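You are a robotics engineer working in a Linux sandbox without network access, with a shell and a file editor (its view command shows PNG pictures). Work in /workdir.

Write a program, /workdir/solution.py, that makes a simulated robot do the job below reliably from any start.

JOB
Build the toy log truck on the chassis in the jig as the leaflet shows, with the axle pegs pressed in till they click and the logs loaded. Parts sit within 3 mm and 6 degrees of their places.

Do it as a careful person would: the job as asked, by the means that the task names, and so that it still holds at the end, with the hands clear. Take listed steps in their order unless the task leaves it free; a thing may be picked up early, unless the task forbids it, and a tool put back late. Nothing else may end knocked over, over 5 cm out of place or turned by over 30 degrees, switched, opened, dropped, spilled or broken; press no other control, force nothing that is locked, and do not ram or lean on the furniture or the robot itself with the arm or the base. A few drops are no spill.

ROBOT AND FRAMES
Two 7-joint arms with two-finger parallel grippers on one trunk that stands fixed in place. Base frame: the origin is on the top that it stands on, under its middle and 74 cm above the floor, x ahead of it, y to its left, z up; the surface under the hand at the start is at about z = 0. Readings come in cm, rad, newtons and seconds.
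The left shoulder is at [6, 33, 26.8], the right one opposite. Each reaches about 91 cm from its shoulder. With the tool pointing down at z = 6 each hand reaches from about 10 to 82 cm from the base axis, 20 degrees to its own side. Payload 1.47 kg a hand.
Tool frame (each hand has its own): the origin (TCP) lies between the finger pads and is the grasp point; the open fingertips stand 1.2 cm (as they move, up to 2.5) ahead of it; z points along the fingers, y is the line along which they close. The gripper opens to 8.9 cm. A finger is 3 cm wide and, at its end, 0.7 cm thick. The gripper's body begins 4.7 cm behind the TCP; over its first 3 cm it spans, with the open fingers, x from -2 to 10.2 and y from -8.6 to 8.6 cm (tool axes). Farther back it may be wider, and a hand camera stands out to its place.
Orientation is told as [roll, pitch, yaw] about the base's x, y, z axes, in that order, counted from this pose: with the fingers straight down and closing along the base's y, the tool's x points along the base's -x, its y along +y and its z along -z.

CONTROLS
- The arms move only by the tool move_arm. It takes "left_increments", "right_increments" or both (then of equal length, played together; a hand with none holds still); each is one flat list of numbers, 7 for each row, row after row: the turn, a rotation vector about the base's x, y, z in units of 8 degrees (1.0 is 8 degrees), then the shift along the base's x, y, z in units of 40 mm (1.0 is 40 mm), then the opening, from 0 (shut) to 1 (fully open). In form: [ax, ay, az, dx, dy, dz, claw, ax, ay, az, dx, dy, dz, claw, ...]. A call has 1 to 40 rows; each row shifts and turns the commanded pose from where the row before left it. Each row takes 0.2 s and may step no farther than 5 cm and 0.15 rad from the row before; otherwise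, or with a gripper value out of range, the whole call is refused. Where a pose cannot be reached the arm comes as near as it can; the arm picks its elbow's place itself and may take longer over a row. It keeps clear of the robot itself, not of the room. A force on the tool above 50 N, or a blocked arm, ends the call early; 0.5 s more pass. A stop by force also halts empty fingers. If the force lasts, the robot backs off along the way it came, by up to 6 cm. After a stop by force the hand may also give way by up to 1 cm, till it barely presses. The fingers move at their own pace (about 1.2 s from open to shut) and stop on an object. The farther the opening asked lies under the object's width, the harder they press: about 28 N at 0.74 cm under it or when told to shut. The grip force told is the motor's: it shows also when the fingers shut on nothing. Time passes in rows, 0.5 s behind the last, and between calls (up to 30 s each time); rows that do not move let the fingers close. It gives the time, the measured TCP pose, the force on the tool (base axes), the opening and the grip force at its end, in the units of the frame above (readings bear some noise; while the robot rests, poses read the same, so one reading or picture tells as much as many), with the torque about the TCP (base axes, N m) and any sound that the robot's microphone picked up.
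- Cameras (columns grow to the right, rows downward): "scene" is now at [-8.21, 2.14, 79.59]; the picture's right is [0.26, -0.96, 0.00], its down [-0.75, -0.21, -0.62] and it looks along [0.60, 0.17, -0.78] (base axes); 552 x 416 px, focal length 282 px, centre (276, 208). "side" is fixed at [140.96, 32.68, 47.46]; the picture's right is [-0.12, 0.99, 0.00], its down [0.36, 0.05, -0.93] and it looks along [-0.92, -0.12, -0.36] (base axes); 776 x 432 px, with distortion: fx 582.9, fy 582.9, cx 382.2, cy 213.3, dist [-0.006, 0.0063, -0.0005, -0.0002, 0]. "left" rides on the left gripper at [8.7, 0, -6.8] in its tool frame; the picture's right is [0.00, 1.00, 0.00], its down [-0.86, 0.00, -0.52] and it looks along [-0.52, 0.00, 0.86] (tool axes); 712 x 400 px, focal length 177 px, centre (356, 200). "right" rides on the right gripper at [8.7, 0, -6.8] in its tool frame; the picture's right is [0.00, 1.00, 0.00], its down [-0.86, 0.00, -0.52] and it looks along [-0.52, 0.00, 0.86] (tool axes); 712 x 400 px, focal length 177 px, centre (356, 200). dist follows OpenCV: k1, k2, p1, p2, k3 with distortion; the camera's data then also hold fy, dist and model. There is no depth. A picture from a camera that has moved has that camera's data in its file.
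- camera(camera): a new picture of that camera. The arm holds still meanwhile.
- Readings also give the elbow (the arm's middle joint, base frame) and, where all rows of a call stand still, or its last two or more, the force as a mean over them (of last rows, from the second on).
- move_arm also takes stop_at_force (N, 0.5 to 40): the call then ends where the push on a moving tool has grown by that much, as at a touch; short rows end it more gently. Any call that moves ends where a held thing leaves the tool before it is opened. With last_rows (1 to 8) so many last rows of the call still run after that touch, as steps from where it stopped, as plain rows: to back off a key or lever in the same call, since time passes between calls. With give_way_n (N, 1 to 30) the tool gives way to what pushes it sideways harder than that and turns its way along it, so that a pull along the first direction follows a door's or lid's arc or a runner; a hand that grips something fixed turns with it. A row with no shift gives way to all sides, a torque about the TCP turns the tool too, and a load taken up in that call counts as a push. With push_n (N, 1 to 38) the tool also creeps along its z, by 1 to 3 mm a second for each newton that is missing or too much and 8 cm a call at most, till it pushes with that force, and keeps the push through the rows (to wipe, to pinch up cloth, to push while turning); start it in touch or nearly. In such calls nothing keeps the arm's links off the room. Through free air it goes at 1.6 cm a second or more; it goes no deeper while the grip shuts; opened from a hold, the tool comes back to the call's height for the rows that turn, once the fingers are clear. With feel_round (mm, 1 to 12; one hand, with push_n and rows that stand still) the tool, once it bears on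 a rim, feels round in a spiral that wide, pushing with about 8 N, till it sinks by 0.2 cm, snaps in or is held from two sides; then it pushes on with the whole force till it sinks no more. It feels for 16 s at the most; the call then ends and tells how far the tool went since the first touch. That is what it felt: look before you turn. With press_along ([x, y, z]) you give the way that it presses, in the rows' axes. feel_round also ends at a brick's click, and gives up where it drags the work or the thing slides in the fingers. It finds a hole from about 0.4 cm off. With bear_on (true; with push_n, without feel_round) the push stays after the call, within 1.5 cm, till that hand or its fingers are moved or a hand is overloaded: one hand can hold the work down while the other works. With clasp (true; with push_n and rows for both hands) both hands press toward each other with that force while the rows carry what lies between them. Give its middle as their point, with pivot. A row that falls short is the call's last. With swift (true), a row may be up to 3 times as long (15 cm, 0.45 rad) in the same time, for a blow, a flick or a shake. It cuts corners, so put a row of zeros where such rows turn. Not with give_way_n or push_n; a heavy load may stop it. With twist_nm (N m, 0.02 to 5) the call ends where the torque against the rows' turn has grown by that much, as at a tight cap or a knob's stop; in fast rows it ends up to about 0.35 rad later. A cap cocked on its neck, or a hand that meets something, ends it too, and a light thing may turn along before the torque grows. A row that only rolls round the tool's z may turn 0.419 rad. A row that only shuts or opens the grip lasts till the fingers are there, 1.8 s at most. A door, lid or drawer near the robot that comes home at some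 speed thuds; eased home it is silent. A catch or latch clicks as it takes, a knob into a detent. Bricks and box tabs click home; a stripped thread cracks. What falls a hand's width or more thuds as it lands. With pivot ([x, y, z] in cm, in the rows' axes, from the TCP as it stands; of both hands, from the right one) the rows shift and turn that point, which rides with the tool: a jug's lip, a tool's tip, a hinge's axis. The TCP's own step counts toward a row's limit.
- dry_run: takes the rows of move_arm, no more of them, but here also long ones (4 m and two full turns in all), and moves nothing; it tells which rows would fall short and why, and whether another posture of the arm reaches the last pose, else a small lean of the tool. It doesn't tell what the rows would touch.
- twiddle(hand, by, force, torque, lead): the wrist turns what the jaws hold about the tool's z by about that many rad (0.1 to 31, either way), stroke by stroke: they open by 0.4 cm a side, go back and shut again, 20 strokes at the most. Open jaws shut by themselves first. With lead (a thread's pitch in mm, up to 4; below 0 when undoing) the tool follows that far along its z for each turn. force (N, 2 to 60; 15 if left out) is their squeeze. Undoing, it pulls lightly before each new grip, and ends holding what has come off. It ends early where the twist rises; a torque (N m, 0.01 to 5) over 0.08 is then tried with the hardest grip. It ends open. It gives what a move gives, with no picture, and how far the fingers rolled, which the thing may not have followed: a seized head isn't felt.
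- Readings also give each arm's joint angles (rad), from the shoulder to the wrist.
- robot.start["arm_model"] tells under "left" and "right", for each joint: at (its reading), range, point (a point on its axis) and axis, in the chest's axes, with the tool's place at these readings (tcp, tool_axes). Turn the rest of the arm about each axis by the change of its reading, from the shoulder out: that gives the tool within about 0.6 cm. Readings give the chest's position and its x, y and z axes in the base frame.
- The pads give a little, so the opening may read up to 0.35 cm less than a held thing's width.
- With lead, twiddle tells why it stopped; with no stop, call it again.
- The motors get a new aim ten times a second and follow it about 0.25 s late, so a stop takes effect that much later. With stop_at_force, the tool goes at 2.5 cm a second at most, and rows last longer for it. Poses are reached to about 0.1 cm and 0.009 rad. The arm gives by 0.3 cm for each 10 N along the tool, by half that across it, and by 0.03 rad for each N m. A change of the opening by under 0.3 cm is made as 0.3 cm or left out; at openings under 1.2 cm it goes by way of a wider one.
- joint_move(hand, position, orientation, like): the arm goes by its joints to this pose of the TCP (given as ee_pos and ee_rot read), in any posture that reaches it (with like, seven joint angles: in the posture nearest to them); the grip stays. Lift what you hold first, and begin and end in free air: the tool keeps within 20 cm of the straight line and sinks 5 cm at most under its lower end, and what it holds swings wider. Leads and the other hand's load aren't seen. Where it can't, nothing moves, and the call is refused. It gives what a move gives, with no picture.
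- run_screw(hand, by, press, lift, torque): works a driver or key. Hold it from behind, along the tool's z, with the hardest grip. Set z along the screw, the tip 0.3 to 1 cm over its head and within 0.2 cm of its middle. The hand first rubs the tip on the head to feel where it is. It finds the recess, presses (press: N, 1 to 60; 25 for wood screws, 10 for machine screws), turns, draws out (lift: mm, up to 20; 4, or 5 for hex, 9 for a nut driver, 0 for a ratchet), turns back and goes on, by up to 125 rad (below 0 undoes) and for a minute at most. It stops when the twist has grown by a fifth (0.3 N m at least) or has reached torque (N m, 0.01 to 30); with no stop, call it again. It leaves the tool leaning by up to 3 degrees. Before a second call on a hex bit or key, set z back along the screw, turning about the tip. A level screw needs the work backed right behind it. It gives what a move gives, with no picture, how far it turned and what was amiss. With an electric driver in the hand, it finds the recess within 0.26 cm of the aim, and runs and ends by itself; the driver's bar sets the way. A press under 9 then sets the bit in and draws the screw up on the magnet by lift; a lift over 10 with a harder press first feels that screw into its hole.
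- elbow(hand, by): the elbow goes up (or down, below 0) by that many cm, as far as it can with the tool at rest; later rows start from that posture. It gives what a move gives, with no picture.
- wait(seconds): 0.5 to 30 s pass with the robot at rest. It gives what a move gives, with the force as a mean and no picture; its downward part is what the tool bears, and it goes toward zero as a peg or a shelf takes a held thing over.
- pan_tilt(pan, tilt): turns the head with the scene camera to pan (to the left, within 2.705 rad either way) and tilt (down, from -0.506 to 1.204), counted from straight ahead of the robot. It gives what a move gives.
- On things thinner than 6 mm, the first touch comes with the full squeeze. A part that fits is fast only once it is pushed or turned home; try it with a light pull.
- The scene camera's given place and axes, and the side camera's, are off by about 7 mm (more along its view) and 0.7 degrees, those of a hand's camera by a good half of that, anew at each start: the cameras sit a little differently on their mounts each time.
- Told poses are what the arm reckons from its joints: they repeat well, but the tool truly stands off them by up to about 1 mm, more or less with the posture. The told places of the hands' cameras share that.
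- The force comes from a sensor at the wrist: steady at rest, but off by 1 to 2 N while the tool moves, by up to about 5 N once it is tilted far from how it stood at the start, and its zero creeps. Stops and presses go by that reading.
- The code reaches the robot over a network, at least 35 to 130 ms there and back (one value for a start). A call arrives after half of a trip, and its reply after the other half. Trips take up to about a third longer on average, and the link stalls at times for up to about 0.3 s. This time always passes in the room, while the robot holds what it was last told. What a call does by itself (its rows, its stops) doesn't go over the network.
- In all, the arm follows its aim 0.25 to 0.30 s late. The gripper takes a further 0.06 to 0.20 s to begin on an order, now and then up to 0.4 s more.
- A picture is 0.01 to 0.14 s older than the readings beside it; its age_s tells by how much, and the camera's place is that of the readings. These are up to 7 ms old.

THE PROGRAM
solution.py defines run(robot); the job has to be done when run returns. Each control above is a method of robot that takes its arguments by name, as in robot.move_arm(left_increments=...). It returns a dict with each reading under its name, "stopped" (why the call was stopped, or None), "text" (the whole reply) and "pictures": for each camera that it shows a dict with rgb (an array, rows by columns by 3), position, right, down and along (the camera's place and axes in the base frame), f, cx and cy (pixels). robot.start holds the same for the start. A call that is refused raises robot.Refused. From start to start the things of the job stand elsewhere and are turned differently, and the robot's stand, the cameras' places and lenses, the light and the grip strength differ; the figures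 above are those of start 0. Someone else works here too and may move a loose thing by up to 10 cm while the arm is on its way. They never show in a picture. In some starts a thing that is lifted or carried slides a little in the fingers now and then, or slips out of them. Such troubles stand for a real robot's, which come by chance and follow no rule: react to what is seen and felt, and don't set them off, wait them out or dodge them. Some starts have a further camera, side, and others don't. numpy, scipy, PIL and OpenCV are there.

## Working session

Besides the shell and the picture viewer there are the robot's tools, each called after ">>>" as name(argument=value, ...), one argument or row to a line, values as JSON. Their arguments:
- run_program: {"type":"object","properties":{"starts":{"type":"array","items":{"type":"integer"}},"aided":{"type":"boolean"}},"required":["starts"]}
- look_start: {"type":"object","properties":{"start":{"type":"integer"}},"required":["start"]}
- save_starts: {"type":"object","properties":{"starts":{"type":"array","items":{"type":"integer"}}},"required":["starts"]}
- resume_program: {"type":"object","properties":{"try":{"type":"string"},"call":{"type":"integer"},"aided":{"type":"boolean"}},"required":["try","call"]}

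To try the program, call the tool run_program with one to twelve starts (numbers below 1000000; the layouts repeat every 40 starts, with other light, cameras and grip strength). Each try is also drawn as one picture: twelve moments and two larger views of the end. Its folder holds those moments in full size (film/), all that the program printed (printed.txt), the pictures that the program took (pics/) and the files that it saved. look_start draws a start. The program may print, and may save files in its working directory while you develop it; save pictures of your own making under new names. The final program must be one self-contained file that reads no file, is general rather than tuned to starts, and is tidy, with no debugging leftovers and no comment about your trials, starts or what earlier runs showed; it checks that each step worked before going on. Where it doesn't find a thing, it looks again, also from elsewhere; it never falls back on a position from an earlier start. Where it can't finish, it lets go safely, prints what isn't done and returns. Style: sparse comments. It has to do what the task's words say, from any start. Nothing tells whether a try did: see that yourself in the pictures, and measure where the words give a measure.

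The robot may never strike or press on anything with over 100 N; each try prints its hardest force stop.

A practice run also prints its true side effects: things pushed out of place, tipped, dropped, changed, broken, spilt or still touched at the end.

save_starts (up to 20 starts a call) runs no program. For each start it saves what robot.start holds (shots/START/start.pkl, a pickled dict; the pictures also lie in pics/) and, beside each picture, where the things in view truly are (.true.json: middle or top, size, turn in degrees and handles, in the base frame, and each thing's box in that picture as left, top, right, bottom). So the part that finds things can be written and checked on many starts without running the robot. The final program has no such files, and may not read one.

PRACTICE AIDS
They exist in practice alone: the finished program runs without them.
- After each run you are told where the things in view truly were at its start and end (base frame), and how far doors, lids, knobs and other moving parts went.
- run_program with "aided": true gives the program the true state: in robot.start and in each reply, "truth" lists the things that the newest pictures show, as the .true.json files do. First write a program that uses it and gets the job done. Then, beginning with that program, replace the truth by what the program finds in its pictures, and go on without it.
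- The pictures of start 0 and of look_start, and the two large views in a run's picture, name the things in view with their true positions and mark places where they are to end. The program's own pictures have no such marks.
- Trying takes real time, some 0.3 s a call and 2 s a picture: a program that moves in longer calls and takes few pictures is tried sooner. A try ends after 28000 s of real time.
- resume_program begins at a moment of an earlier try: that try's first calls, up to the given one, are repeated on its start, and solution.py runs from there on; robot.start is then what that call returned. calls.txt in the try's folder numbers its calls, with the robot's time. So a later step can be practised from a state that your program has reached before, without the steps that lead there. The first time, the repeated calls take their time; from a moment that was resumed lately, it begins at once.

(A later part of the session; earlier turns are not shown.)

```bash
cd /workdir; ls; ls dev tmp; wc -l dev/*.py
```

```text
dev
mk.sh
pics
runs
shots
solution.py
start0
tmp
dev:
a_geom.py
b_model.py
c_vision.py
d_find.py
e_arm.py
exp0.py
f_plan.py
g_cell.py
h_job.py
kin0.py
z_debug.py

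tmp:
a.py
a1.py
a2.py
a3.py
a4.py
a5.py
a6.py
a7.py
a8.py
a9.py
b.py
b1.py
b2a.out
b2b.out
b3.py
b4.py
ba.py
blind.py
blind2.py
board.png
c.py
c1.py
c2.py
c3.py
c4.py
c5.py
c6.py
c7.py
cal3.pkl
cases.py
d.py
dev008
dev009
e.py
ed.py
ev.sh
ev1.py
f.png
f.py
fake.py
find2.out
g.png
g.py
held.py
joints.py
leaf.png
leaf.py
lib.py
lk.py
looks.py
m1.py
m2.pkl
m2.py
m3.py
o.png
o1
o2
ortho.py
pfit.py
q.py
replay.py
s1.png
s2.png
show.py
sv.py
swivel.py
t_find.py
t_find2.py
t_plan.py
t_rough.py
truth.py
   79 dev/a_geom.py
  135 dev/b_model.py
  204 dev/c_vision.py
  142 dev/d_find.py
  125 dev/e_arm.py
   34 dev/exp0.py
  166 dev/f_plan.py
  269 dev/g_cell.py
  416 dev/h_job.py
   45 dev/kin0.py
   57 dev/z_debug.py
 1672 total
```

```bash
cd /workdir; cat dev/a_geom.py dev/b_model.py
```

```text
import collections
import contextlib
import functools
import itertools

import cv2
import numpy as np
from scipy.ndimage import gaussian_filter
from scipy.optimize import least_squares
from scipy.spatial.transform import Rotation

X, Y, Z = np.eye(3)
inv = np.linalg.inv
norm = np.linalg.norm


# ---------------------------------------------------------------- poses (4 x 4, cm)

def unit(v):
    v = np.asarray(v, float)
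    return v / np.maximum(norm(v, axis=-1, keepdims=True), 1e-12)


def dot(a, b):
    return (a * b).sum(-1)


def square_to(axis, v):
    """The direction of what is left of v across an axis."""
    return unit(v - axis * dot(axis, v)[..., None])


def rot(vector):
    return Rotation.from_rotvec(vector).as_matrix()


def rotvec(matrix):
    return Rotation.from_matrix(matrix[:3, :3]).as_rotvec()


def pose(place=(0, 0, 0), turn=np.eye(3)):
    T = np.eye(4)
    T[:3, :3], T[:3, 3] = turn, place
    return T


def about(axis, degrees):
    return rot(np.radians(degrees) * np.asarray(axis, float))


def apply(T, points):
    return np.asarray(points, float) @ T[:3, :3].T + T[:3, 3]


def shifted(T, by):
    return pose(T[:3, 3] + by, T[:3, :3])


def nudged(T, step):
    return pose(T[:3, 3] + step[:3], rot(step[3:6]) @ T[:3, :3])


def offset(T, origin):
    return np.r_[T[:3, 3] - origin[:3, 3], rotvec(T[:3, :3] @ origin[:3, :3].T)]


def turn_onto(a, b):
    axis = np.cross(a, b)
    return rot(unit(axis) * np.arctan2(norm(axis), np.dot(a, b)))


def angle(a, b):
    return np.degrees(np.arccos(np.clip(dot(unit(a), unit(b)), -1, 1)))


def hand_axes(heading, lean=0.0):
    """Tool axes with the camera toward `heading` and the fingers leaning that way by `lean`."""
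    return about(Z, heading) @ about(Y, -lean) @ np.diag([1.0, -1.0, -1.0])


# ---------------------------------------------------------------- shapes of the kit

PAINT = {'table': (165, 168, 178), 'floor': (118, 102, 78), 'board': (78, 102, 130), 'jig': (112, 140, 168),
         'chassis': (205, 138, 100), 'hole': (28, 18, 14), 'wheel': (92, 66, 54),
         'peg': (222, 210, 188), 'stake': (182, 76, 56), 'log': (186, 160, 128),
         'cab': (208, 190, 160), 'finger': (30, 30, 32), 'hand': (190, 190, 195)}
PAINTS = list(PAINT)


def box(paint, xs, ys, zs):
    low, high = np.sort([xs, ys, zs], axis=1).T
    return [(False, pose((low + high) / 2), (high - low) / 2, PAINTS.index(paint))]


def turned(paint, outline, at=np.eye(4)):
    """A turned part along z; the outline is a list of (height, radius)."""
    return [(True, at @ pose(Z * (z0 + z1) / 2), np.array([r0, r1, (z1 - z0) / 2]), PAINTS.index(paint))
            for (z0, r0), (z1, r1) in zip(outline, outline[1:]) if z1 > z0]


def spot(paint, radius, place, facing):
    return turned(paint, [(-0.01, radius), (0.01, radius)], along(place, facing))


def along(place, axis):
    axis = unit(axis)
    return pose(place, turn_onto(Z, axis) if axis[2] > -0.999 else about(X, 180))


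def placed(shape, T):
    return [(round_, T @ own, size, paint) for round_, own, size, paint in shape]


def cradle(x, y):
    shape = []
    for s in SIDES:
        shape += box('jig', (x + s * 1.4, x + s * 2.15), (y - 0.7, y + 0.7), (BOARD, 1.82))
        shape += box('jig', (x - 1.2, x + 1.2), (y + s * 0.75, y + s * 1.2), (BOARD, 1.87))
    return shape


def chassis():
    shape = box('chassis', (-10.5, 10.5), (-3.8, 3.8), (3.0, DECK))
    shape += box('chassis', (-10.0, 0.0), (-0.14, 0.14), (DECK, DECK + 0.68))
    for x in (4.2, 8.2):
        shape += turned('peg', [(DECK, 0.33), (6.38, 0.33), (6.55, 0.18)], pose((x, 0, 0)))
    for x, s in itertools.product((-9, -1), SIDES):
        shape += spot('hole', 0.395, (x, 3 * s, DECK), Z)
    return shape


def landmarks():
    shape = chassis() + box('board', (-19.5, 14.47), (-34.97, 34.97), (0, BOARD))
    return shape + box('jig', (-7.0, 1.5), (-32.48, -23.98), (BOARD, 2.7))


def fittings():
    shape = []
    for s in SIDES:
        shape += box('jig', (-3.2, 3.2), (3.82 * s, 4.36 * s), (BOARD, 3.55))
        shape += box('jig', (10.52 * s, 11.4 * s), (-2.0, 2.0), (BOARD, 3.55))
        for x in (6.5, 11.5):
            shape += box('jig', (x - 0.85, x + 0.85), (15.8 * s, 18.6 * s), (BOARD, 3.18))
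        for x, y in ((AXLES[0], 4.6), (AXLES[1], 4.6), (-8, 18), (0, 18)):
            shape += cradle(x, y * s)
    return shape


def cab_shape():
    shape = box('cab', (-3.9, 3.9), (-2.5, 2.5), (0, 2.6)) + box('cab', (-3.9, 0.3), (-2.5, 2.5), (2.6, 5.8))
    for s in SIDES:
        shape += spot('hole', 1.09, (-1.8, 2.5 * s, 4.0), Y) + spot('stake', 0.52, (3.9, 1.4 * s, 1.5), X)
    return shape


# The jig's frame: origin on the bench under the chassis's middle, x toward the cab's end.
BOARD, DECK, AXLE, BENCH_EDGE = 1.4, 5.2, 3.9, 21.4
SIDES, AXLES = (-1, 1), (-6.2, 6.6)
LANDMARKS, FITTINGS = landmarks(), fittings()
JIG = LANDMARKS + FITTINGS

# Round parts have their axis along z; a peg's and a stake's origin is at its shoulder.
SHAPES = {
    'wheel': turned('wheel', [(-0.7, 2.29), (-0.5, 2.49), (0.5, 2.49), (0.7, 2.29)])
    + spot('hole', 0.37, 0.7 * Z, Z) + spot('hole', 0.37, -0.7 * Z, Z),
    'peg': turned('peg', [(-3.4, 0.18), (-3.23, 0.335), (0, 0.335), (0, 0.73), (0.87, 0.73), (1.1, 0.5)]),
    'stake': turned('stake', [(-1.1, 0.18), (-0.93, 0.335), (0, 0.335), (0, 0.59), (4.03, 0.59), (4.3, 0.4)]),
    'log': turned('log', [(-5.7, 0.97), (-5.57, 1.09), (5.57, 1.09), (5.7, 0.97)]),
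    'cab': cab_shape()}
BULK = {'wheel': 0.8, 'peg': 0.4, 'stake': 0.45, 'log': 0.8, 'cab': 1.5}
HOLDERS = {
    'wheel': [along((x, 18 * s, AXLE), s * Y) for s in SIDES for x in (-8, 0)],
    'peg': [along((x, 19 * s, 3.21), s * Y) for s in SIDES for x in (6.5, 11.5)],
    'stake': [pose((x, y, 2.7)) for y in (-25.5, -31) for x in (0, -5.5)],
    'log': [along((x, y, 2.5), X) for x, y in ((-6.95, 25.4), (-6.95, 30.9), (7.52, 28.4))]}
STEPS = ([('wheel', along((AXLES[axle], 4.6 * s, AXLE), s * Y)) for axle, s in ((1, -1), (1, 1), (0, 1), (0, -1))]
         + [('peg', along((x, 5.35 * s, AXLE), s * Y)) for s in SIDES for x in AXLES]
         + [('cab', pose((6.2, 0, DECK)))]
         + [('stake', pose((x, 3 * s, DECK))) for s in SIDES[::-1] for x in (-1, -9)]
         + [('log', along((-5, y, z), X)) for y, z in ((-1.27, 6.3), (1.27, 6.3), (0, 8.1))])


def near(kind, a, b, distance, degrees):
    """Whether two poses of a part agree so closely, apart from turns that don't show."""
    tilt = np.degrees(norm(offset(a, b)[3:])) if kind == 'cab' else angle(a[:3, 2], b[:3, 2])
    if kind in ('wheel', 'log'):
        tilt = min(tilt, 180 - tilt)
    return norm((a - b)[:3, 3]) < distance and tilt < degrees


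def in_holder(kind, T):
    return any(near(kind, T, holder, 0.4, 5) for holder in HOLDERS.get(kind, []))


def finger_reach(width):
    """How far the fingertips stand ahead of the TCP at this opening."""
    return np.sqrt(5.5 ** 2 - (width / 2 - 0.9) ** 2) - 3.0


def gripper(width):
    tip = finger_reach(width)
    shape = box('hand', (-2.0, 2.0), (-4.5, 4.5), (-7.7, -4.7))
    for s in SIDES:
        for wide, inner, outer, back, front in ((1.5, 0, 0.7, 4.2, 0), (1.5, 0.7, 1.3, 4.2, 2.0),
                                                (1.7, 0.3, 2.0, 5.5, 3.7), (1.7, 1.0, 3.4, 7.0, 5.2),
                                                (1.7, 2.0, 4.2, 10.5, 6.6)):
            shape += box('finger', (-wide, wide), s * (width / 2 + np.array([inner, outer])),
                         (tip - back, tip - front))
    return shape


WRIST = (box('hand', (-3.8, 3.8), (-5.2, 5.2), (-15, -7.7)) + box('hand', (-4.5, 4.5), (-4.5, 4.5), (-29, -15))
         + box('hand', (6.0, 10.2), (-2.3, 2.3), (-10, -5.2)))
```

```bash
cd /workdir; cat dev/c_vision.py dev/d_find.py
```

```text
# ---------------------------------------------------------------- seeing

def tone(rgb):
    """Log colour in which light and shade count for less than hue."""
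    r, g, b = np.moveaxis(np.log(np.maximum(rgb, 0) + 10.0), -1, 0)
    return np.stack([(r + g + b) / 4, r - b, 1.5 * (g - (r + b) / 2)], -1)


class View:
    def __init__(self, picture):
        axes = np.column_stack([picture['right'], picture['down'], picture['along']])
        self.eye = pose(picture['position'], Rotation.from_matrix(axes).as_matrix())
        self.rgb = np.ascontiguousarray(picture['rgb'], np.float32)
        self.f = np.array([picture['f'], picture.get('fy', picture['f'])], float)
        self.centre = np.array([picture['cx'], picture['cy']], float) - 0.5
        self.size = np.array(self.rgb.shape[1::-1])

    def project(self, points):
        local = (points - self.eye[:3, 3]) @ self.eye[:3, :3]
        depth = local[..., 2]
        return local[..., :2] / np.maximum(depth, 0.1)[..., None] * self.f + self.centre, depth

    def rays(self, pixels):
        flat = (pixels - self.centre) / self.f
        return np.concatenate([flat, np.ones_like(flat[..., :1])], -1) @ self.eye[:3, :3].T

    def shows(self, pixels, depth, margin=2):
        return (depth > 1) & (pixels > margin).all(-1) & (pixels < self.size - 1 - margin).all(-1)

    def sample(self, pixels, image=None):
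        pixels = pixels.astype(np.float32)
        return cv2.remap(self.rgb if image is None else image, pixels[..., 0], pixels[..., 1],
                         cv2.INTER_LINEAR, borderMode=cv2.BORDER_REPLICATE)


def hit_box(o, d, size):
    d = np.where(np.abs(d) < 1e-9, 1e-9, d)
    near, far = -o / d - size / np.abs(d), -o / d + size / np.abs(d)
    t = near.max(1)
    return np.where((t < far.min(1)) & (t > 0), t, np.inf), -np.eye(3)[near.argmax(1)] * np.sign(d)


def hit_cone(o, d, size):
    r0, r1, half = size
    slope = (r1 - r0) / (2 * half)
    r = (r0 + r1) / 2 + slope * o[2]
    a = d[:, 0] ** 2 + d[:, 1] ** 2 - (slope * d[:, 2]) ** 2
    b = d[:, :2] @ o[:2] - r * slope * d[:, 2]
    root = b * b - a * (o[:2] @ o[:2] - r * r)
    t = (-b - np.sqrt(np.abs(root))) / np.where(np.abs(a) < 1e-12, 1e-12, a)
    p = o + t[:, None] * d
    t = np.where((root > 0) & (np.abs(p[:, 2]) <= half) & (t > 0), t, np.inf)
    normal = unit(np.column_stack([unit(p[:, :2]), np.full(len(p), -slope)]))
    if abs(o[2]) > half:
        end = np.sign(o[2])
        cap = (end * half - o[2]) / np.where(np.abs(d[:, 2]) < 1e-9, 1e-9, d[:, 2])
        on = (cap > 0) & (norm(o[:2] + cap[:, None] * d[:, :2], axis=1) <= (r1 if end > 0 else r0))
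        t[on], normal[on] = cap[on], end * Z
    return t, normal


def cast(solids, origin, rays):
    """Depth, paint and surface normal of the first thing that each ray meets."""
    depth = np.where(rays[:, 2] < -1e-3, -origin[2] / np.minimum(rays[:, 2], -1e-3), 1e4)
    paint, normal = (origin[0] + depth * rays[:, 0] > BENCH_EDGE).astype(int), np.tile(Z, (len(rays), 1))
    ways = unit(rays)
    for round_, T, size, own in solids:
        to = T[:3, 3] - origin
        near = np.flatnonzero(to @ to - (ways @ to) ** 2 < size @ size)
        if len(near):
            t, n = (hit_cone if round_ else hit_box)(-to @ T[:3, :3], rays[near] @ T[:3, :3], size)
            first = t < depth[near]
            near = near[first]
            depth[near], paint[near], normal[near] = t[first], own, n[first] @ T[:3, :3].T
    return depth, paint, normal


def looks(paint, normal):
    return np.array(list(PAINT.values()), float)[paint] * (0.68 + 0.32 * normal[:, 2:])


def outlines(solids, view, spacing):
    """Points and tangents along the edges and silhouettes of some solids."""
    points, tangents = [], []
    for round_, T, size, _ in solids:
        eye = (view.eye[:3, 3] - T[:3, 3]) @ T[:3, :3]
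        step = spacing * max(norm(eye), 8.0) / view.f[0]
        lines, own, ways = [], [], []
        if round_:
            r0, r1, half = size
            for r, z in ((r0, -half), (r1, half))[int(half < 0.02):]:
                a = np.linspace(0, 2 * np.pi, max(10, int(2 * np.pi * r / step)), endpoint=False)
                own.append(np.column_stack([r * np.cos(a), r * np.sin(a), np.full(len(a), z)]))
                ways.append(np.column_stack([-np.sin(a), np.cos(a), 0 * a]))
            ratio = ((r0 + r1) / 2 + (r1 - r0) / (2 * half) * eye[2]) / max(norm(eye[:2]), 1e-6)
            if abs(ratio) < 1 and half > 0.02:
                for a in np.arctan2(eye[1], eye[0]) + np.arccos(ratio) * np.array(SIDES):
                    out = np.array([np.cos(a), np.sin(a), 0])
                    lines.append((r0 * out - half * Z, r1 * out + half * Z))
        else:
            for k, a, b in itertools.product(range(3), SIDES, SIDES):
                corner = np.roll([1.0, a, b], k) * size
                if (eye * np.sign(corner) > size)[np.arange(3) != k].any():
                    lines.append((corner - 2 * size[k] * np.eye(3)[k], corner))
        for a, b in lines:
            n = max(1, int(norm(b - a) / step))
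            own.append(a + np.outer((np.arange(n) + 0.5) / n, b - a))
            ways.append(np.tile(unit(b - a), (n, 1)))
        if own:
            points.append(apply(T, np.vstack(own)))
            tangents.append(np.vstack(ways) @ T[:3, :3].T)
    return np.vstack(points), np.vstack(tangents)


class Edges:
    """The edges of `solids` that a view should show, and where its picture has them.

    Of a `shaded` thing only the outline counts.
    """

    def __init__(self, view, solids, others, reach, spacing=2.5, shaded=False):
        points, tangents = outlines(solids, view, spacing)
        pixels, depth = view.project(points)
        way = view.project(points + 0.01 * tangents)[0] - pixels
        keep = view.shows(pixels, depth) & (norm(way, axis=1) * depth > 0.002 * view.f[0])
        points, pixels, depth = points[keep], pixels[keep], depth[keep]
        across = unit(way[keep])[:, ::-1] * (1, -1)
        rays = view.rays(np.vstack([pixels + s * across for s in (-1.3, 1.3, -0.1, 0.1, -3.0, 3.0)]))
        far, paint, normal = (a.reshape(6, len(points), *a.shape[1:])
                              for a in cast(solids + others, view.eye[:3, 3], rays))
        near, wide, close = (tone(looks(paint[k + 1], normal[k + 1])) - tone(looks(paint[k], normal[k]))
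                             for k in (0, 4, 2))
        keep = (norm(near, axis=1) > 0.13) & (far[2:4].min(0) > depth - 0.15)
        keep &= ((unit(near) * unit(close)).sum(1) > 0.7) & (norm(close, axis=1) > 0.5 * norm(near, axis=1))
        keep &= (paint < PAINTS.index('finger')).all(0)
        contrasts = [near]
        if shaded:
            keep &= paint[0] != paint[1]
            light = np.where(far[:2] < far[1::-1], 0.25, 1.0)[..., None]
            contrasts.append(tone(light[1] * looks(paint[1], normal[1])) - tone(light[0] * looks(paint[0], normal[0])))
        self.view, self.points, self.pixels, self.across = view, points[keep], pixels[keep], across[keep]
        self.shift = self.weight = np.zeros(0)
        if keep.any():
            self.search(np.array(contrasts)[:, keep, None], reach)
            self.weight *= np.where((unit(near) * unit(wide)).sum(1)[keep] > 0.7, 1.0, 0.4)

    def search(self, contrasts, reach):
        steps = np.arange(-2 * reach - 6, 2 * reach + 7) / 2
        line = self.pixels[:, None] + steps[:, None] * self.across[:, None]
        side = self.across[:, None, ::-1] * (0.8, -0.8)
        colour = sum(self.view.sample(line + s * side) for s in (-1, 0, 1)) / 3
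        tones = tone(colour)
        rise = tones[:, 4:] - tones[:, :-4]
        match = (rise * unit(contrasts)).sum(-1)
        match *= np.clip(match / (norm(rise, axis=-1) + 1e-6), 0, 1)
        match = (match / np.maximum(norm(contrasts, axis=-1), norm(contrasts[0], axis=-1) / 2)).max(0)[:, 4:-4]
        score = np.tanh(match) * np.exp(-0.5 * (steps[6:-6] / (0.9 * reach + 0.5)) ** 2)
        rows, best = np.arange(len(score))[:, None], score.argmax(1)[:, None]
        self.weight = np.clip((match[rows, best][:, 0] - 0.15) / 0.35, 0, 1)
        at = best + 6
        for _ in range(2):
            part = colour[rows, at + np.arange(-4, 5)]
            slope = (np.diff(part, axis=1) * unit(part[:, -2] - part[:, 1])[:, None]).sum(-1)
            slope = np.maximum(slope - 0.3 * slope.max(1, keepdims=True), 0) + 1e-6
            middle = at[:, 0] + slope @ (np.arange(8) - 3.5) / slope.sum(1)
            at = np.clip(np.round(middle).astype(int), 4, len(steps) - 5)[:, None]
        self.shift = steps[0] + middle / 2

    def terms(self, motion, centre):
        """Residuals (px) after moving the points by `motion`, and their slopes by shift and turn."""
        points = apply(motion, self.points)
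        pixels, depth = self.view.project(points)
        residual = self.shift - ((pixels - self.pixels) * self.across).sum(1)
        pull = np.column_stack([self.across * self.view.f, -((pixels - self.view.centre) * self.across).sum(1)])
        pull = pull / np.maximum(depth, 0.1)[:, None] @ self.view.eye[:3, :3].T
        return residual, np.hstack([pull, np.cross(points - centre, pull)])


def belief(shift, turn, axes=np.eye(3)):
    """Information matrix for spreads of shift (cm) and turn (degrees) along some axes."""
    spread = np.r_[np.ones(3) * shift, np.radians(np.ones(3) * turn)]
    both = np.kron(np.eye(2), axes[:3, :3])
    return both @ np.diag(spread ** -2.0) @ both.T


def fit(shape, T, scenes, prior, reaches=(4, 2, 1.5), spacing=2.5, shaded=False, guess=None):
    """Pose of a shape in (view, other solids) pairs, and the share of its edges found there."""
    expected, T = T, T if guess is None else guess
    support = 0.0
    for reach in reaches:
        start = T
        found = [Edges(view, placed(shape, T), others, reach, spacing, shaded) for view, others in scenes]
        weight = np.concatenate([e.weight for e in found])
        if len(weight) < 6:
            return T, 0.0
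        for scale in np.geomspace(reach, max(0.4, reach / 4), 5):
            residual, slopes = map(np.concatenate, zip(*[e.terms(T @ inv(start), T[:3, 3]) for e in found]))
            w = weight / (1 + (residual / scale) ** 2) ** 2 * 1.5 / max(1.0, scale) ** 2
            T = nudged(T, np.linalg.solve(slopes.T * w @ slopes + prior,
                                          slopes.T @ (w * residual) - prior @ offset(T, expected)))
        support = np.mean(np.minimum(1, 2.5 * weight) * np.exp(-(residual / 1.2) ** 4))
    return T, support


def rough_jig(views):
    """The jig's pose in the base frame to a centimetre or two, from the colours on the bench."""
    xs, ys = np.meshgrid(np.arange(-30.0, 140), np.arange(-100.0, 110), indexing='ij')
    total, count = np.zeros(xs.shape), np.zeros(xs.shape)
    for view in views:
        pixels, depth = view.project(np.dstack([xs, ys, np.full(xs.shape, 3.0)]))
        colour = view.sample(pixels, cv2.GaussianBlur(view.rgb, None, 0.8))
        seen = view.shows(pixels, depth) & (colour.max(-1) > 45)
        warmth = tone(colour)[..., 1]
        total += np.clip(warmth - np.median(warmth[seen]), -0.6, 0.6) * seen
        count += seen
    bench = (total / np.maximum(count, 1)).astype(np.float32)
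    plan = np.zeros((91, 91, 2), np.float32)
    for (x0, x1), (y0, y1), warmth in (((-23, 17), (-38, 38), 0), ((-19, 14), (-35, 35), -0.35),
                                       ((-10, 10), (-4, 4), 0.7), ((-12, -2), (25, 31), 0.1),
                                       ((2, 13), (27, 29), 0.2)):
        plan[45 + x0:46 + x1, 45 + y0:46 + y1] = warmth, 1
    best = (-1.0, None)
    for yaw in range(0, 360, 3):
        warmth, mask = cv2.split(cv2.warpAffine(plan, cv2.getRotationMatrix2D((45, 45), yaw, 1), (91, 91)))
        warmth = warmth - mask * warmth.sum() / mask.sum()
        mean, square, match = (cv2.matchTemplate(a, b, cv2.TM_CCORR)
                               for a, b in ((bench, mask), (bench ** 2, mask), (bench, warmth)))
        match /= np.sqrt(np.maximum(square - mean ** 2 / mask.sum(), 0.005 * mask.sum())) * norm(warmth)
        i, j = np.unravel_index(match.argmax(), match.shape)
        if match[i, j] > best[0]:
            best = match[i, j], pose((xs[i + 45, 0], ys[0, j + 45], 0), about(Z, yaw))
    return best



class Evidence:
    """For each pixel of a view, how much more it looks like a kind of part than like what should be there."""

    def __init__(self, view, solids, kind):
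        size, eye = view.size // 2, view.eye[:3, 3]
        rays = view.rays(2 * np.dstack(np.meshgrid(*map(np.arange, size))).reshape(-1, 2) + 0.5)
        depth, paint, normal = cast(solids, eye, rays)
        expected = tone(looks(paint, normal))
        tint = tone(cv2.resize(view.rgb, tuple(size), interpolation=cv2.INTER_AREA)).reshape(-1, 3) - expected
        by_board = (np.abs(eye + depth[:, None] * rays - (-2.5, 0, 0)) < (35, 40, 10)).all(1)
        tints = {name: np.median(tint[own], axis=0) for name in ('table', 'floor', 'board', 'chassis')
                 for own in [by_board & (paint == PAINTS.index(name))] if own.sum() > 200}
        usual = np.median(list(tints.values()) or [np.zeros(3)], axis=0)
        expected += np.array([tints.get(name, usual) for name in PAINTS])[paint]
        depth[paint >= PAINTS.index('finger')] = 0
        expected, depth = (cv2.resize(a.reshape(*size[::-1], -1).astype(np.float32), tuple(view.size),
                                      interpolation=cv2.INTER_NEAREST) for a in (expected, depth))
        tones = tone(view.rgb)

        def unlike(colours):
            light, warmth, green = np.moveaxis(tones - np.array(colours, np.float32), -1, 0)
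            return ((light / np.where(light < 0, 0.55, 0.3)) ** 2 + (warmth / 0.13) ** 2 + (green / 0.12) ** 2).min(0)
        behind = unlike([np.roll(expected, by, axis=(0, 1)) for by in ((0, 0), (0, 2), (0, -2), (2, 0), (-2, 0))])
        own = unlike([[[tone(0.85 * np.array(PAINT[kind])) + usual + (0, warmer, 0)]] for warmer in (-0.08, 0.08, 0.24)])
        self.view, self.depth = view, depth
        self.image = (np.tanh((np.minimum(behind, 9) - own) / 3) * (depth > 0)).astype(np.float32)

    def votes(self, points, image=None):
        """From -1 to 1 for each point, and whether the view can show it."""
        pixels, depth = self.view.project(points)
        shown = self.view.shows(pixels, depth) & (self.view.sample(pixels, self.depth) > depth - 0.4)
        return self.view.sample(pixels, self.image if image is None else image) * shown, shown


def likely_places(evidence, kind, xs, ys, count):
    """Places where the views agree on a blot of the part's colour and size, the best first."""
    step = BULK[kind] / 2 + 0.15
    grid = np.stack(np.meshgrid(np.arange(*xs, step), np.arange(*ys, step), np.arange(BULK[kind], 9, step),
                                indexing='ij'), -1).reshape(len(np.arange(*xs, step)), -1, 3)
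    total, views = 0, 0
    for e in evidence:
        blur = BULK[kind] * e.view.f[0] / e.view.eye[2, 3]
        marks = np.maximum(e.image, 0)
        blots = gaussian_filter(marks, 0.6 * blur) - gaussian_filter(marks, 4 * blur)
        votes, shown = e.votes(grid, blots)
        total, views = total + np.sqrt(np.maximum(votes, 0)), views + shown
    field, grid = (total / (views + 1) - 0.012 * grid[..., 2]).ravel(), grid.reshape(-1, 3)
    places = []
    while len(places) < count and field.max() > 0.22:
        places.append(grid[field.argmax()])
        field[norm(grid - places[-1], axis=1) < 2 + 3 * BULK[kind]] = 0
    return places


@functools.lru_cache(None)
def skin(kind):
    """Points spread evenly over a part, with their normals, and its middle."""
    corners = part_points(kind)
    middle, dice = (corners.min(0) + corners.max(0)) / 2, np.random.default_rng(0)
    shape, radius = placed(SHAPES[kind], pose(1000 * Z - middle)), norm(corners - middle, axis=1).max()
    found = []
    for way in unit(dice.normal(size=(150, 3))):
        rays = unit(dice.uniform(-radius, radius, (60, 3)) - 200 * way)
        depth, paint, normal = cast(shape, 1000 * Z + 200 * way, rays)
        found.append(np.hstack([200 * way + depth[:, None] * rays, normal])[paint == PAINTS.index(kind)])
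    found = dice.permutation(np.vstack(found))[:300]
    return found[:, :3], found[:, 3:], middle


def attitudes(kind):
    if kind == 'cab':
        faces = [np.eye(3)] + [about(axis, a) for axis, a in ((X, 90), (X, -90), (Y, 90), (Y, -90), (X, 180))]
    else:
        faces = [about(Y, tilt) for tilt in (0, 30, 60, 90, 90, 120, 180)]
    return np.array([about(Z, yaw) @ face for face in faces for yaw in range(0, 360, 15)])


def cover(evidence, kind, poses):
    """The mean evidence within a part's outlines, for each of some poses."""
    points, normals, middle = skin(kind)
    turns = poses[:, :3, :3].transpose(0, 2, 1)
    at, facing = poses[:, None, :3, 3] + (points + middle) @ turns, normals @ turns
    return 2 * np.mean([e.votes(at)[0] * np.abs((facing * unit(at - e.view.eye[:3, 3])).sum(-1))
                        for e in evidence], axis=(0, 2))


def likely_poses(evidence, kind, place, room):
    """Resting poses near a place in which a part would explain the most, the best first."""
    points, _, middle = skin(kind)

    def score(poses):
        at = poses[:, None, :3, 3] + points[:100] @ poses[:, :3, :3].transpose(0, 2, 1)
        lowest = room.gaps(at.reshape(-1, 3), 1.5).reshape(len(at), -1).min(1)
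        return cover(evidence, kind, poses @ pose(-middle)) - 0.15 * np.maximum(np.abs(lowest) - 0.15, 0)

    poses, dice = np.array([pose(place, turn) for turn in attitudes(kind)]), np.random.default_rng(0)
    scores = score(poses)
    for round_, spread in enumerate(np.geomspace(1.2, 0.15, 130)):
        if round_ in (35, 70):
            poses, scores = (a[np.argsort(-scores)[:len(a) * 6 // 10]] for a in (poses, scores))
        moved = poses.copy()
        moved[:, :3, 3] += dice.normal(0, 0.8 * spread, (len(poses), 3))
        moved[:, :3, :3] = rot(dice.normal(0, 0.2 * spread * (round_ > 15), (len(poses), 3))) @ poses[:, :3, :3]
        new = score(moved)
        poses[new > scores], scores = moved[new > scores], np.maximum(new, scores)
    found = []
    for T in poses[np.argsort(-scores)[:(scores > 0).sum()]] @ pose(-middle):
        if not any(near(kind, T, other, 0.8, 12) for other in found):
            found.append(T)
    return found
```

```bash
cd /workdir; cat dev/e_arm.py dev/f_plan.py
```

```text
# ---------------------------------------------------------------- the arm

DOWN = np.diag([-1.0, 1.0, -1.0])
FULL_WIDTH = 8.88


class Setback(Exception):
    """A step went wrong in a way that a new attempt may mend."""


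class Arm:
    """One arm. Its poses are given in `frame`, which is the jig's once that is known."""

    def __init__(self, robot, hand):
        start, model = robot.start, robot.start['arm_model'][hand]
        joints = np.array(model['point'])
        wrist = np.array(model['tool_axes']) @ (model['tcp'] - joints[5])
        self.robot, self.hand, self.frame = robot, hand, np.eye(4)
        self.shoulder = start['chest position'] + joints[1] @ np.array(start['chest axes'])
        self.upper, self.fore = norm(joints[3] - joints[1]), norm(joints[5] - joints[3])
        self.kink = np.radians(angle(model['axis'][4], joints[3] - joints[5]))
        self.crank, self.length, self.longest = norm(wrist[:2]), wrist[2], 0.985
        self.read(start)
        self.aim, self.opening = self.told, FULL_WIDTH
        self.camera = inv(self.told) @ View(start['pictures'][hand]).eye

    def read(self, reply):
        def own(name):
            return reply[f'{self.hand}_{name}']
        self.told = pose(own('ee_pos'), Rotation.from_euler('xyz', own('ee_rot')).as_matrix() @ DOWN)
        self.force = np.array(own('force')) @ self.frame[:3, :3]
        self.width, self.squeeze, self.joints = own('width'), own('grasp_force'), own('joint angles')
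        self.stopped, self.heard = reply['stopped'], str(reply.get('heard') or '')
        if self.stopped:
            self.aim = self.told

    @property
    def pose(self):
        return inv(self.frame) @ self.told

    @property
    def target(self):
        return inv(self.frame) @ self.aim

    def posture(self, place, axis):
        """With the elbow up: the arm's stretch, the wrist's bend, and the tool's x when the wrist isn't twisted."""
        to = place - self.length * axis - apply(inv(self.frame), self.shoulder)
        level = unit(to * (1, 1, 0))
        reach = norm(to - self.crank * square_to(axis, to), axis=-1)
        ahead = unit(to - self.crank * square_to(axis, level))
        up = square_to(ahead, Z)
        cosine = (self.fore ** 2 + reach ** 2 - self.upper ** 2) / (2 * self.fore * reach)
        dip = self.kink + np.arccos(np.clip(cosine, -1, 1))
        forearm = ahead * np.cos(dip)[..., None] - up * np.sin(dip)[..., None]
        bend = np.arctan2(-dot(axis, up), dot(axis, ahead)) - dip + 0.3 * np.abs(dot(axis, np.cross(up, ahead)))
        return reach / (self.upper + self.fore), bend, square_to(axis, forearm + 0.25 * level)

    def strain(self, T):
        stretch, bend, straight = self.posture(T[..., :3, 3], T[..., :3, 2])
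        return stretch, bend, np.arctan2(-dot(straight, T[..., :3, 1]), dot(straight, T[..., :3, 0]))

    def crooked(self, by):
        """Whether the upper arm has rolled by so much, or the wrist has turned over."""
        return abs(self.joints[2]) > by or abs(self.joints[4]) > 2 or self.joints[5] < 0

    def between(self, a, b):
        """Poses from a to b along which the wrist keeps off its end stops."""
        first, last = self.strain(a)[2], self.strain(b)[2]
        turn = abs(last - first) + np.radians(angle(a[:3, 2], b[:3, 2]))
        count = int(max(norm(b[:3, 3] - a[:3, 3]) / 3.8, turn / 0.13)) + 1
        path = []
        for s in np.arange(1, count + 1) / count:
            place, axis = a[:3, 3] + s * (b - a)[:3, 3], unit(a[:3, 2] + s * (b - a)[:3, 2])
            x = rot(axis * (first + s * (last - first))) @ self.posture(place, axis)[2]
            path.append(pose(place, np.column_stack([x, np.cross(axis, x), axis])))
        return path

    def rows(self, path, pace):
        rows, here = [], self.aim
        for T in path:
            step = offset(self.frame @ T, here)
            if rows and norm(step) < 1e-3:
                continue
            count = int(max(norm(step[:3]) / pace, norm(step[3:]) / min(0.145, pace / 8))) + 1
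            rows += [[*step[3:] / count / np.radians(8), *step[:3] / count / 4, self.opening / FULL_WIDTH]] * count
            here = self.frame @ T
        return np.array(rows), here

    def play(self, rows, **options):
        for first in range(0, len(rows), 40):
            increments = {f'{self.hand}_increments': np.ravel(rows[first:first + 40]).tolist()}
            self.read(self.robot.move_arm(**increments, **options))
            if self.stopped:
                return False
        return True

    def move(self, path, pace=4.0, touch=None):
        """Follows the poses; tells whether it got to the end without a stop."""
        rows, self.aim = self.rows(path, pace)
        return self.play(rows, **({'stop_at_force': touch} if touch else {}))

    def grip(self, opening):
        self.opening = float(np.clip(opening, 0, FULL_WIDTH))
        self.play(np.array([[0, 0, 0, 0, 0, 0, self.opening / FULL_WIDTH]]))

    def settle(self, T, within, turns=2):
        """Moves the aim till the measured place is that of T, within so much along each axis."""
        for _ in range(turns):
            error = offset(T, self.pose)[:3]
            if (np.abs(error) < within).all():
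                break
            self.move([shifted(self.target, np.clip(0.8 * error, -0.3, 0.3))])

    def swing(self, T):
        """Goes by the joints to a pose, with the elbow up."""
        aim = self.frame @ T
        x, y, _ = aim[:3, 3] - self.length * aim[:3, 2] - self.shoulder
        turn = Rotation.from_matrix(aim[:3, :3] @ DOWN).as_euler('xyz')
        like = np.array([-np.arctan2(y, x), 0, 0, 1.5, 0, 1.5, -self.strain(T)[2]])
        reply = self.robot.joint_move(hand=self.hand, position=aim[:3, 3].tolist(), orientation=turn.tolist(),
                                      like=like.tolist())
        self.aim = aim
        self.read(reply)


# ---------------------------------------------------------------- planning

# Where a part may be pinched: point, closing direction, width, and how little that is liked.
PINCHES = {'wheel': [((0, 0, 0), Y, 4.98, 0), ((1.7, 0, 0), Z, 1.4, 7)],
           'peg': [((0, 0, 0.45), Y, 1.46, 0), ((0, 0, -1.7), Y, 0.67, 5), ((0, 0, -1.15), Z, 4.5, 7)],
           'stake': [((0, 0, 3.1), Y, 1.18, 0), ((0, 0, 2.0), Y, 1.18, 1), ((0, 0, 0.8), Y, 1.18, 4),
                     ((0, 0, 1.6), Z, 5.4, 7)],
           'log': [((0, 0, s), Y, 2.18, abs(s) + 0.5 * s * s * (abs(s) > 2)) for s in (0, -1.5, 1.5, -3.2, 3.2)],
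           'cab': [((-1.3, 0, 3.2), Y, 5.0, 0), ((-1.8, 0, 4.4), Y, 5.0, 0.5), ((1.5, 0, 1.5), Y, 5.0, 1.5),
                   ((-1.8, 0, 4.3), X, 4.2, 0.7), ((0, 0, 1.4), X, 7.8, 3),
                   ((-3.0, 0, 4.6), Y, 5.0, 3), ((-0.6, 0, 4.6), Y, 5.0, 2), ((2.9, 0, 1.7), Y, 5.0, 4),
                   ((-1.8, 1.5, 4.7), X, 4.2, 2.5), ((-1.8, -1.5, 4.7), X, 4.2, 2.5)]}
ROOM_TO_TAKE, ROOM_TO_TURN, ROOM_TO_LEAVE, LEAST_ROOM = 1.6, 3.8, 0.8, 0.6


def surface(solids, spacing):
    points = []
    for round_, T, size, _ in solids:
        def spread(half):
            return np.linspace(-half, half, int(2 * half / spacing) + 2)
        if round_:
            turns = np.linspace(0, 2 * np.pi, int(7 * size[:2].max() / spacing) + 6, endpoint=False)
            own = [(r * np.cos(a), r * np.sin(a), z) for z in spread(size[2]) for a in turns
                   for r in [np.interp(z, (-size[2], size[2]), size[:2])]]
        else:
            own = np.array(list(itertools.product(*map(spread, size))))
            own = own[(np.abs(own) > size - 1e-6).any(1)]
        points.append(apply(T, own))
    return np.vstack(points)


@functools.lru_cache(None)
def hand_points(width):
    """Groups of points on the hand, fingertips first, each with the room that it needs."""
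    shape = gripper(width)
    tips = [s for s in shape if s[2][0] < 1.6]
    return [(surface(tips, 0.45), 0.08), (surface([s for s in shape if s[2][0] > 1.6], 1.1), 0.4),
            (surface(WRIST, 1.8), 1.0)]


@functools.lru_cache(None)
def part_points(kind):
    return surface(SHAPES[kind], 0.8)


class Room:
    """Solids to keep clear of."""

    def __init__(self, solids):
        self.round = np.array([s[0] for s in solids])
        self.turn, self.centre = np.array([s[1][:3, :3] for s in solids]), np.array([s[1][:3, 3] for s in solids])
        self.size = np.array([[*[size[:2].max()] * 2, size[2]] if round_ else size for round_, _, size, _ in solids])
        self.span = (np.abs(self.turn) @ self.size[..., None])[..., 0]

    def gaps(self, points, limit=2.5, bench=True):
        near = ((self.centre + self.span + limit > points.min(0))
                & (self.centre - self.span - limit < points.max(0))).all(1)
        gaps = np.minimum(points[:, 2], limit) if bench else np.full(len(points), float(limit))
        for round_, turn, centre, size in zip(self.round[near], self.turn[near], self.centre[near], self.size[near]):
            x, y, z = np.abs(turn.T @ (points - centre).T)
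            out = (np.hypot(x, y) - size[0], z - size[2]) if round_ else (x - size[0], y - size[1], z - size[2])
            gaps = np.minimum(gaps, np.sqrt(sum(np.maximum(o, 0) ** 2 for o in out)) + np.minimum(np.max(out, 0), 0))
        return gaps

    def spare(self, groups, path, enough=0.3):
        """The least room left over when groups of points go through some poses."""
        least = enough
        for points, need in groups:
            for T in path:
                least = min(least, self.gaps(apply(T, points), need + enough).min() - need)
                if least < 0:
                    return least
        return least


@functools.lru_cache(None)
def grips(kind):
    """Tool poses in the part's frame, with their widths, pinched points and costs."""
    found = []
    for (point, closing, width, cost), pitch, side, across, depth in itertools.product(
            PINCHES[kind], range(0, 360 if kind == 'cab' else 181, 15), SIDES,
            (0, -0.6, 0.6, -0.95, 0.95, -1.2, 1.2), (0.35, 0.45, 0.75, 1.15)):
        if closing[2] and pitch or depth < 0.4 and width > 0.8 and not closing[2]:
            continue
        y, z = side * closing, -X if closing[2] else about(closing, pitch) @ -Z
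        x = np.cross(y, z)
        G = pose(point - across * x - (finger_reach(width) - depth) * z, np.column_stack([x, y, z]))
        found.append((G, width, point, cost + across ** 2 + 2 * (1.15 - depth) ** 2))
    return tuple(map(np.array, zip(*found)))


def alike(kind, T):
    """Poses in which a part looks as it does at T."""
    if kind == 'cab':
        return [T]
    axis = T[:3, 2]
    x = square_to(axis, Z if abs(axis[2]) < 0.9 else X)
    T = pose(T[:3, 3], np.column_stack([x, np.cross(axis, x), axis]))
    flips = (0, 180) if kind in ('wheel', 'log') else (0,)
    return [T @ pose(turn=about(X, flip) @ about(Z, roll)) for flip in flips for roll in range(0, 360, 15)]


def way_out(tool):
    """Upward, between the planes of the finger pads."""
    return square_to(tool[:3, 1], Z)


def awkwardness(arm, tools):
    stretch, bend, twist = arm.strain(tools)
    lean = np.degrees(np.arccos(np.clip(-tools[..., 2, 2], -1, 1)))
    roll = np.degrees(np.arcsin(np.abs(tools[..., 2, 1]).clip(0, 1)))
    strains = (lean / 30, roll / 25, np.abs(twist) / 2, (stretch - 0.9) / 0.04, (0.32 - stretch) / 0.06,
               (0.4 - bend) / 0.2)
    possible = (lean < 68) & (roll < 40) & (np.abs(twist) < 2.7) & (bend > 0) & (stretch > 0.215) & (stretch < arm.longest)
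    return np.where(possible, sum(np.maximum(s, 0) ** 2 for s in strains), np.inf)


class Station:
    """The tool poses that the grips lead to at the poses where a part is taken or left."""

    def __init__(self, arm, kind, options, held, widths, solids, room, lying=None):
        poses = [(S, cost) for T, cost in options for S in alike(kind, T)]
        self.kind, self.widths, self.room, self.lying = kind, widths, room, lying
        self.poses = np.array([S for S, _ in poses])
        self.tools = self.poses[None] @ held[:, None]
        self.cost = awkwardness(arm, self.tools) + [cost for _, cost in poses]
        self.checked = np.zeros(self.cost.shape, bool)
        self.others = Room(solids)
        g, k = np.nonzero(np.isfinite(self.cost))
        for x, side in itertools.product((-1.5, 1.5), SIDES):
            corner = np.column_stack([np.full(len(g), x), side * (widths[g] / 2 + 0.7), finger_reach(widths[g]), 1 + 0 * g])
            if len(g):
                clear = self.others.gaps((self.tools[g, k] @ corner[..., None])[:, :3, 0], 0.1) > 0.08
                self.cost[g[~clear], k[~clear]] = np.inf
                g, k = g[clear], k[clear]

    def check(self, g, k):
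        tool, width = self.tools[g, k], self.widths[g]
        wide = hand_points(min(width + self.room, FULL_WIDTH))
        path = [shifted(tool, s * way_out(tool)) for s in (0, 0.8, 2, 4)]
        spare = self.others.spare(hand_points(width)[:1], path[:1])
        if spare >= 0:
            spare = min(spare, self.others.spare(wide, path))
        own = placed(SHAPES[self.kind], self.poses[k] if self.lying is None else self.lying)
        if spare >= 0 and Room(own).spare(wide, path[:3], 0.0) < 0:
            spare = -1
        self.checked[g, k] = True
        self.cost[g, k] += np.inf if spare < 0 else 5 * (0.3 - spare)


def cheapest(stations, costs, patience=2500, limit=np.inf):
    """The least cost of a grip that is clear at all stations, that grip, and the pose chosen at each."""
    total = costs + sum(s.cost.min(1) for s in stations)
    for _ in range(patience):
        g = total.argmin()
        if total[g] >= limit:
            break
        chosen = [s.cost[g].argmin() for s in stations]
        open_ = [(s, k) for s, k in zip(stations, chosen) if not s.checked[g, k]]
        if not open_:
            return total[g], g, chosen
        open_[-1][0].check(g, open_[-1][1])
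        total[g] = costs[g] + sum(s.cost[g].min() for s in stations)
    return None
```

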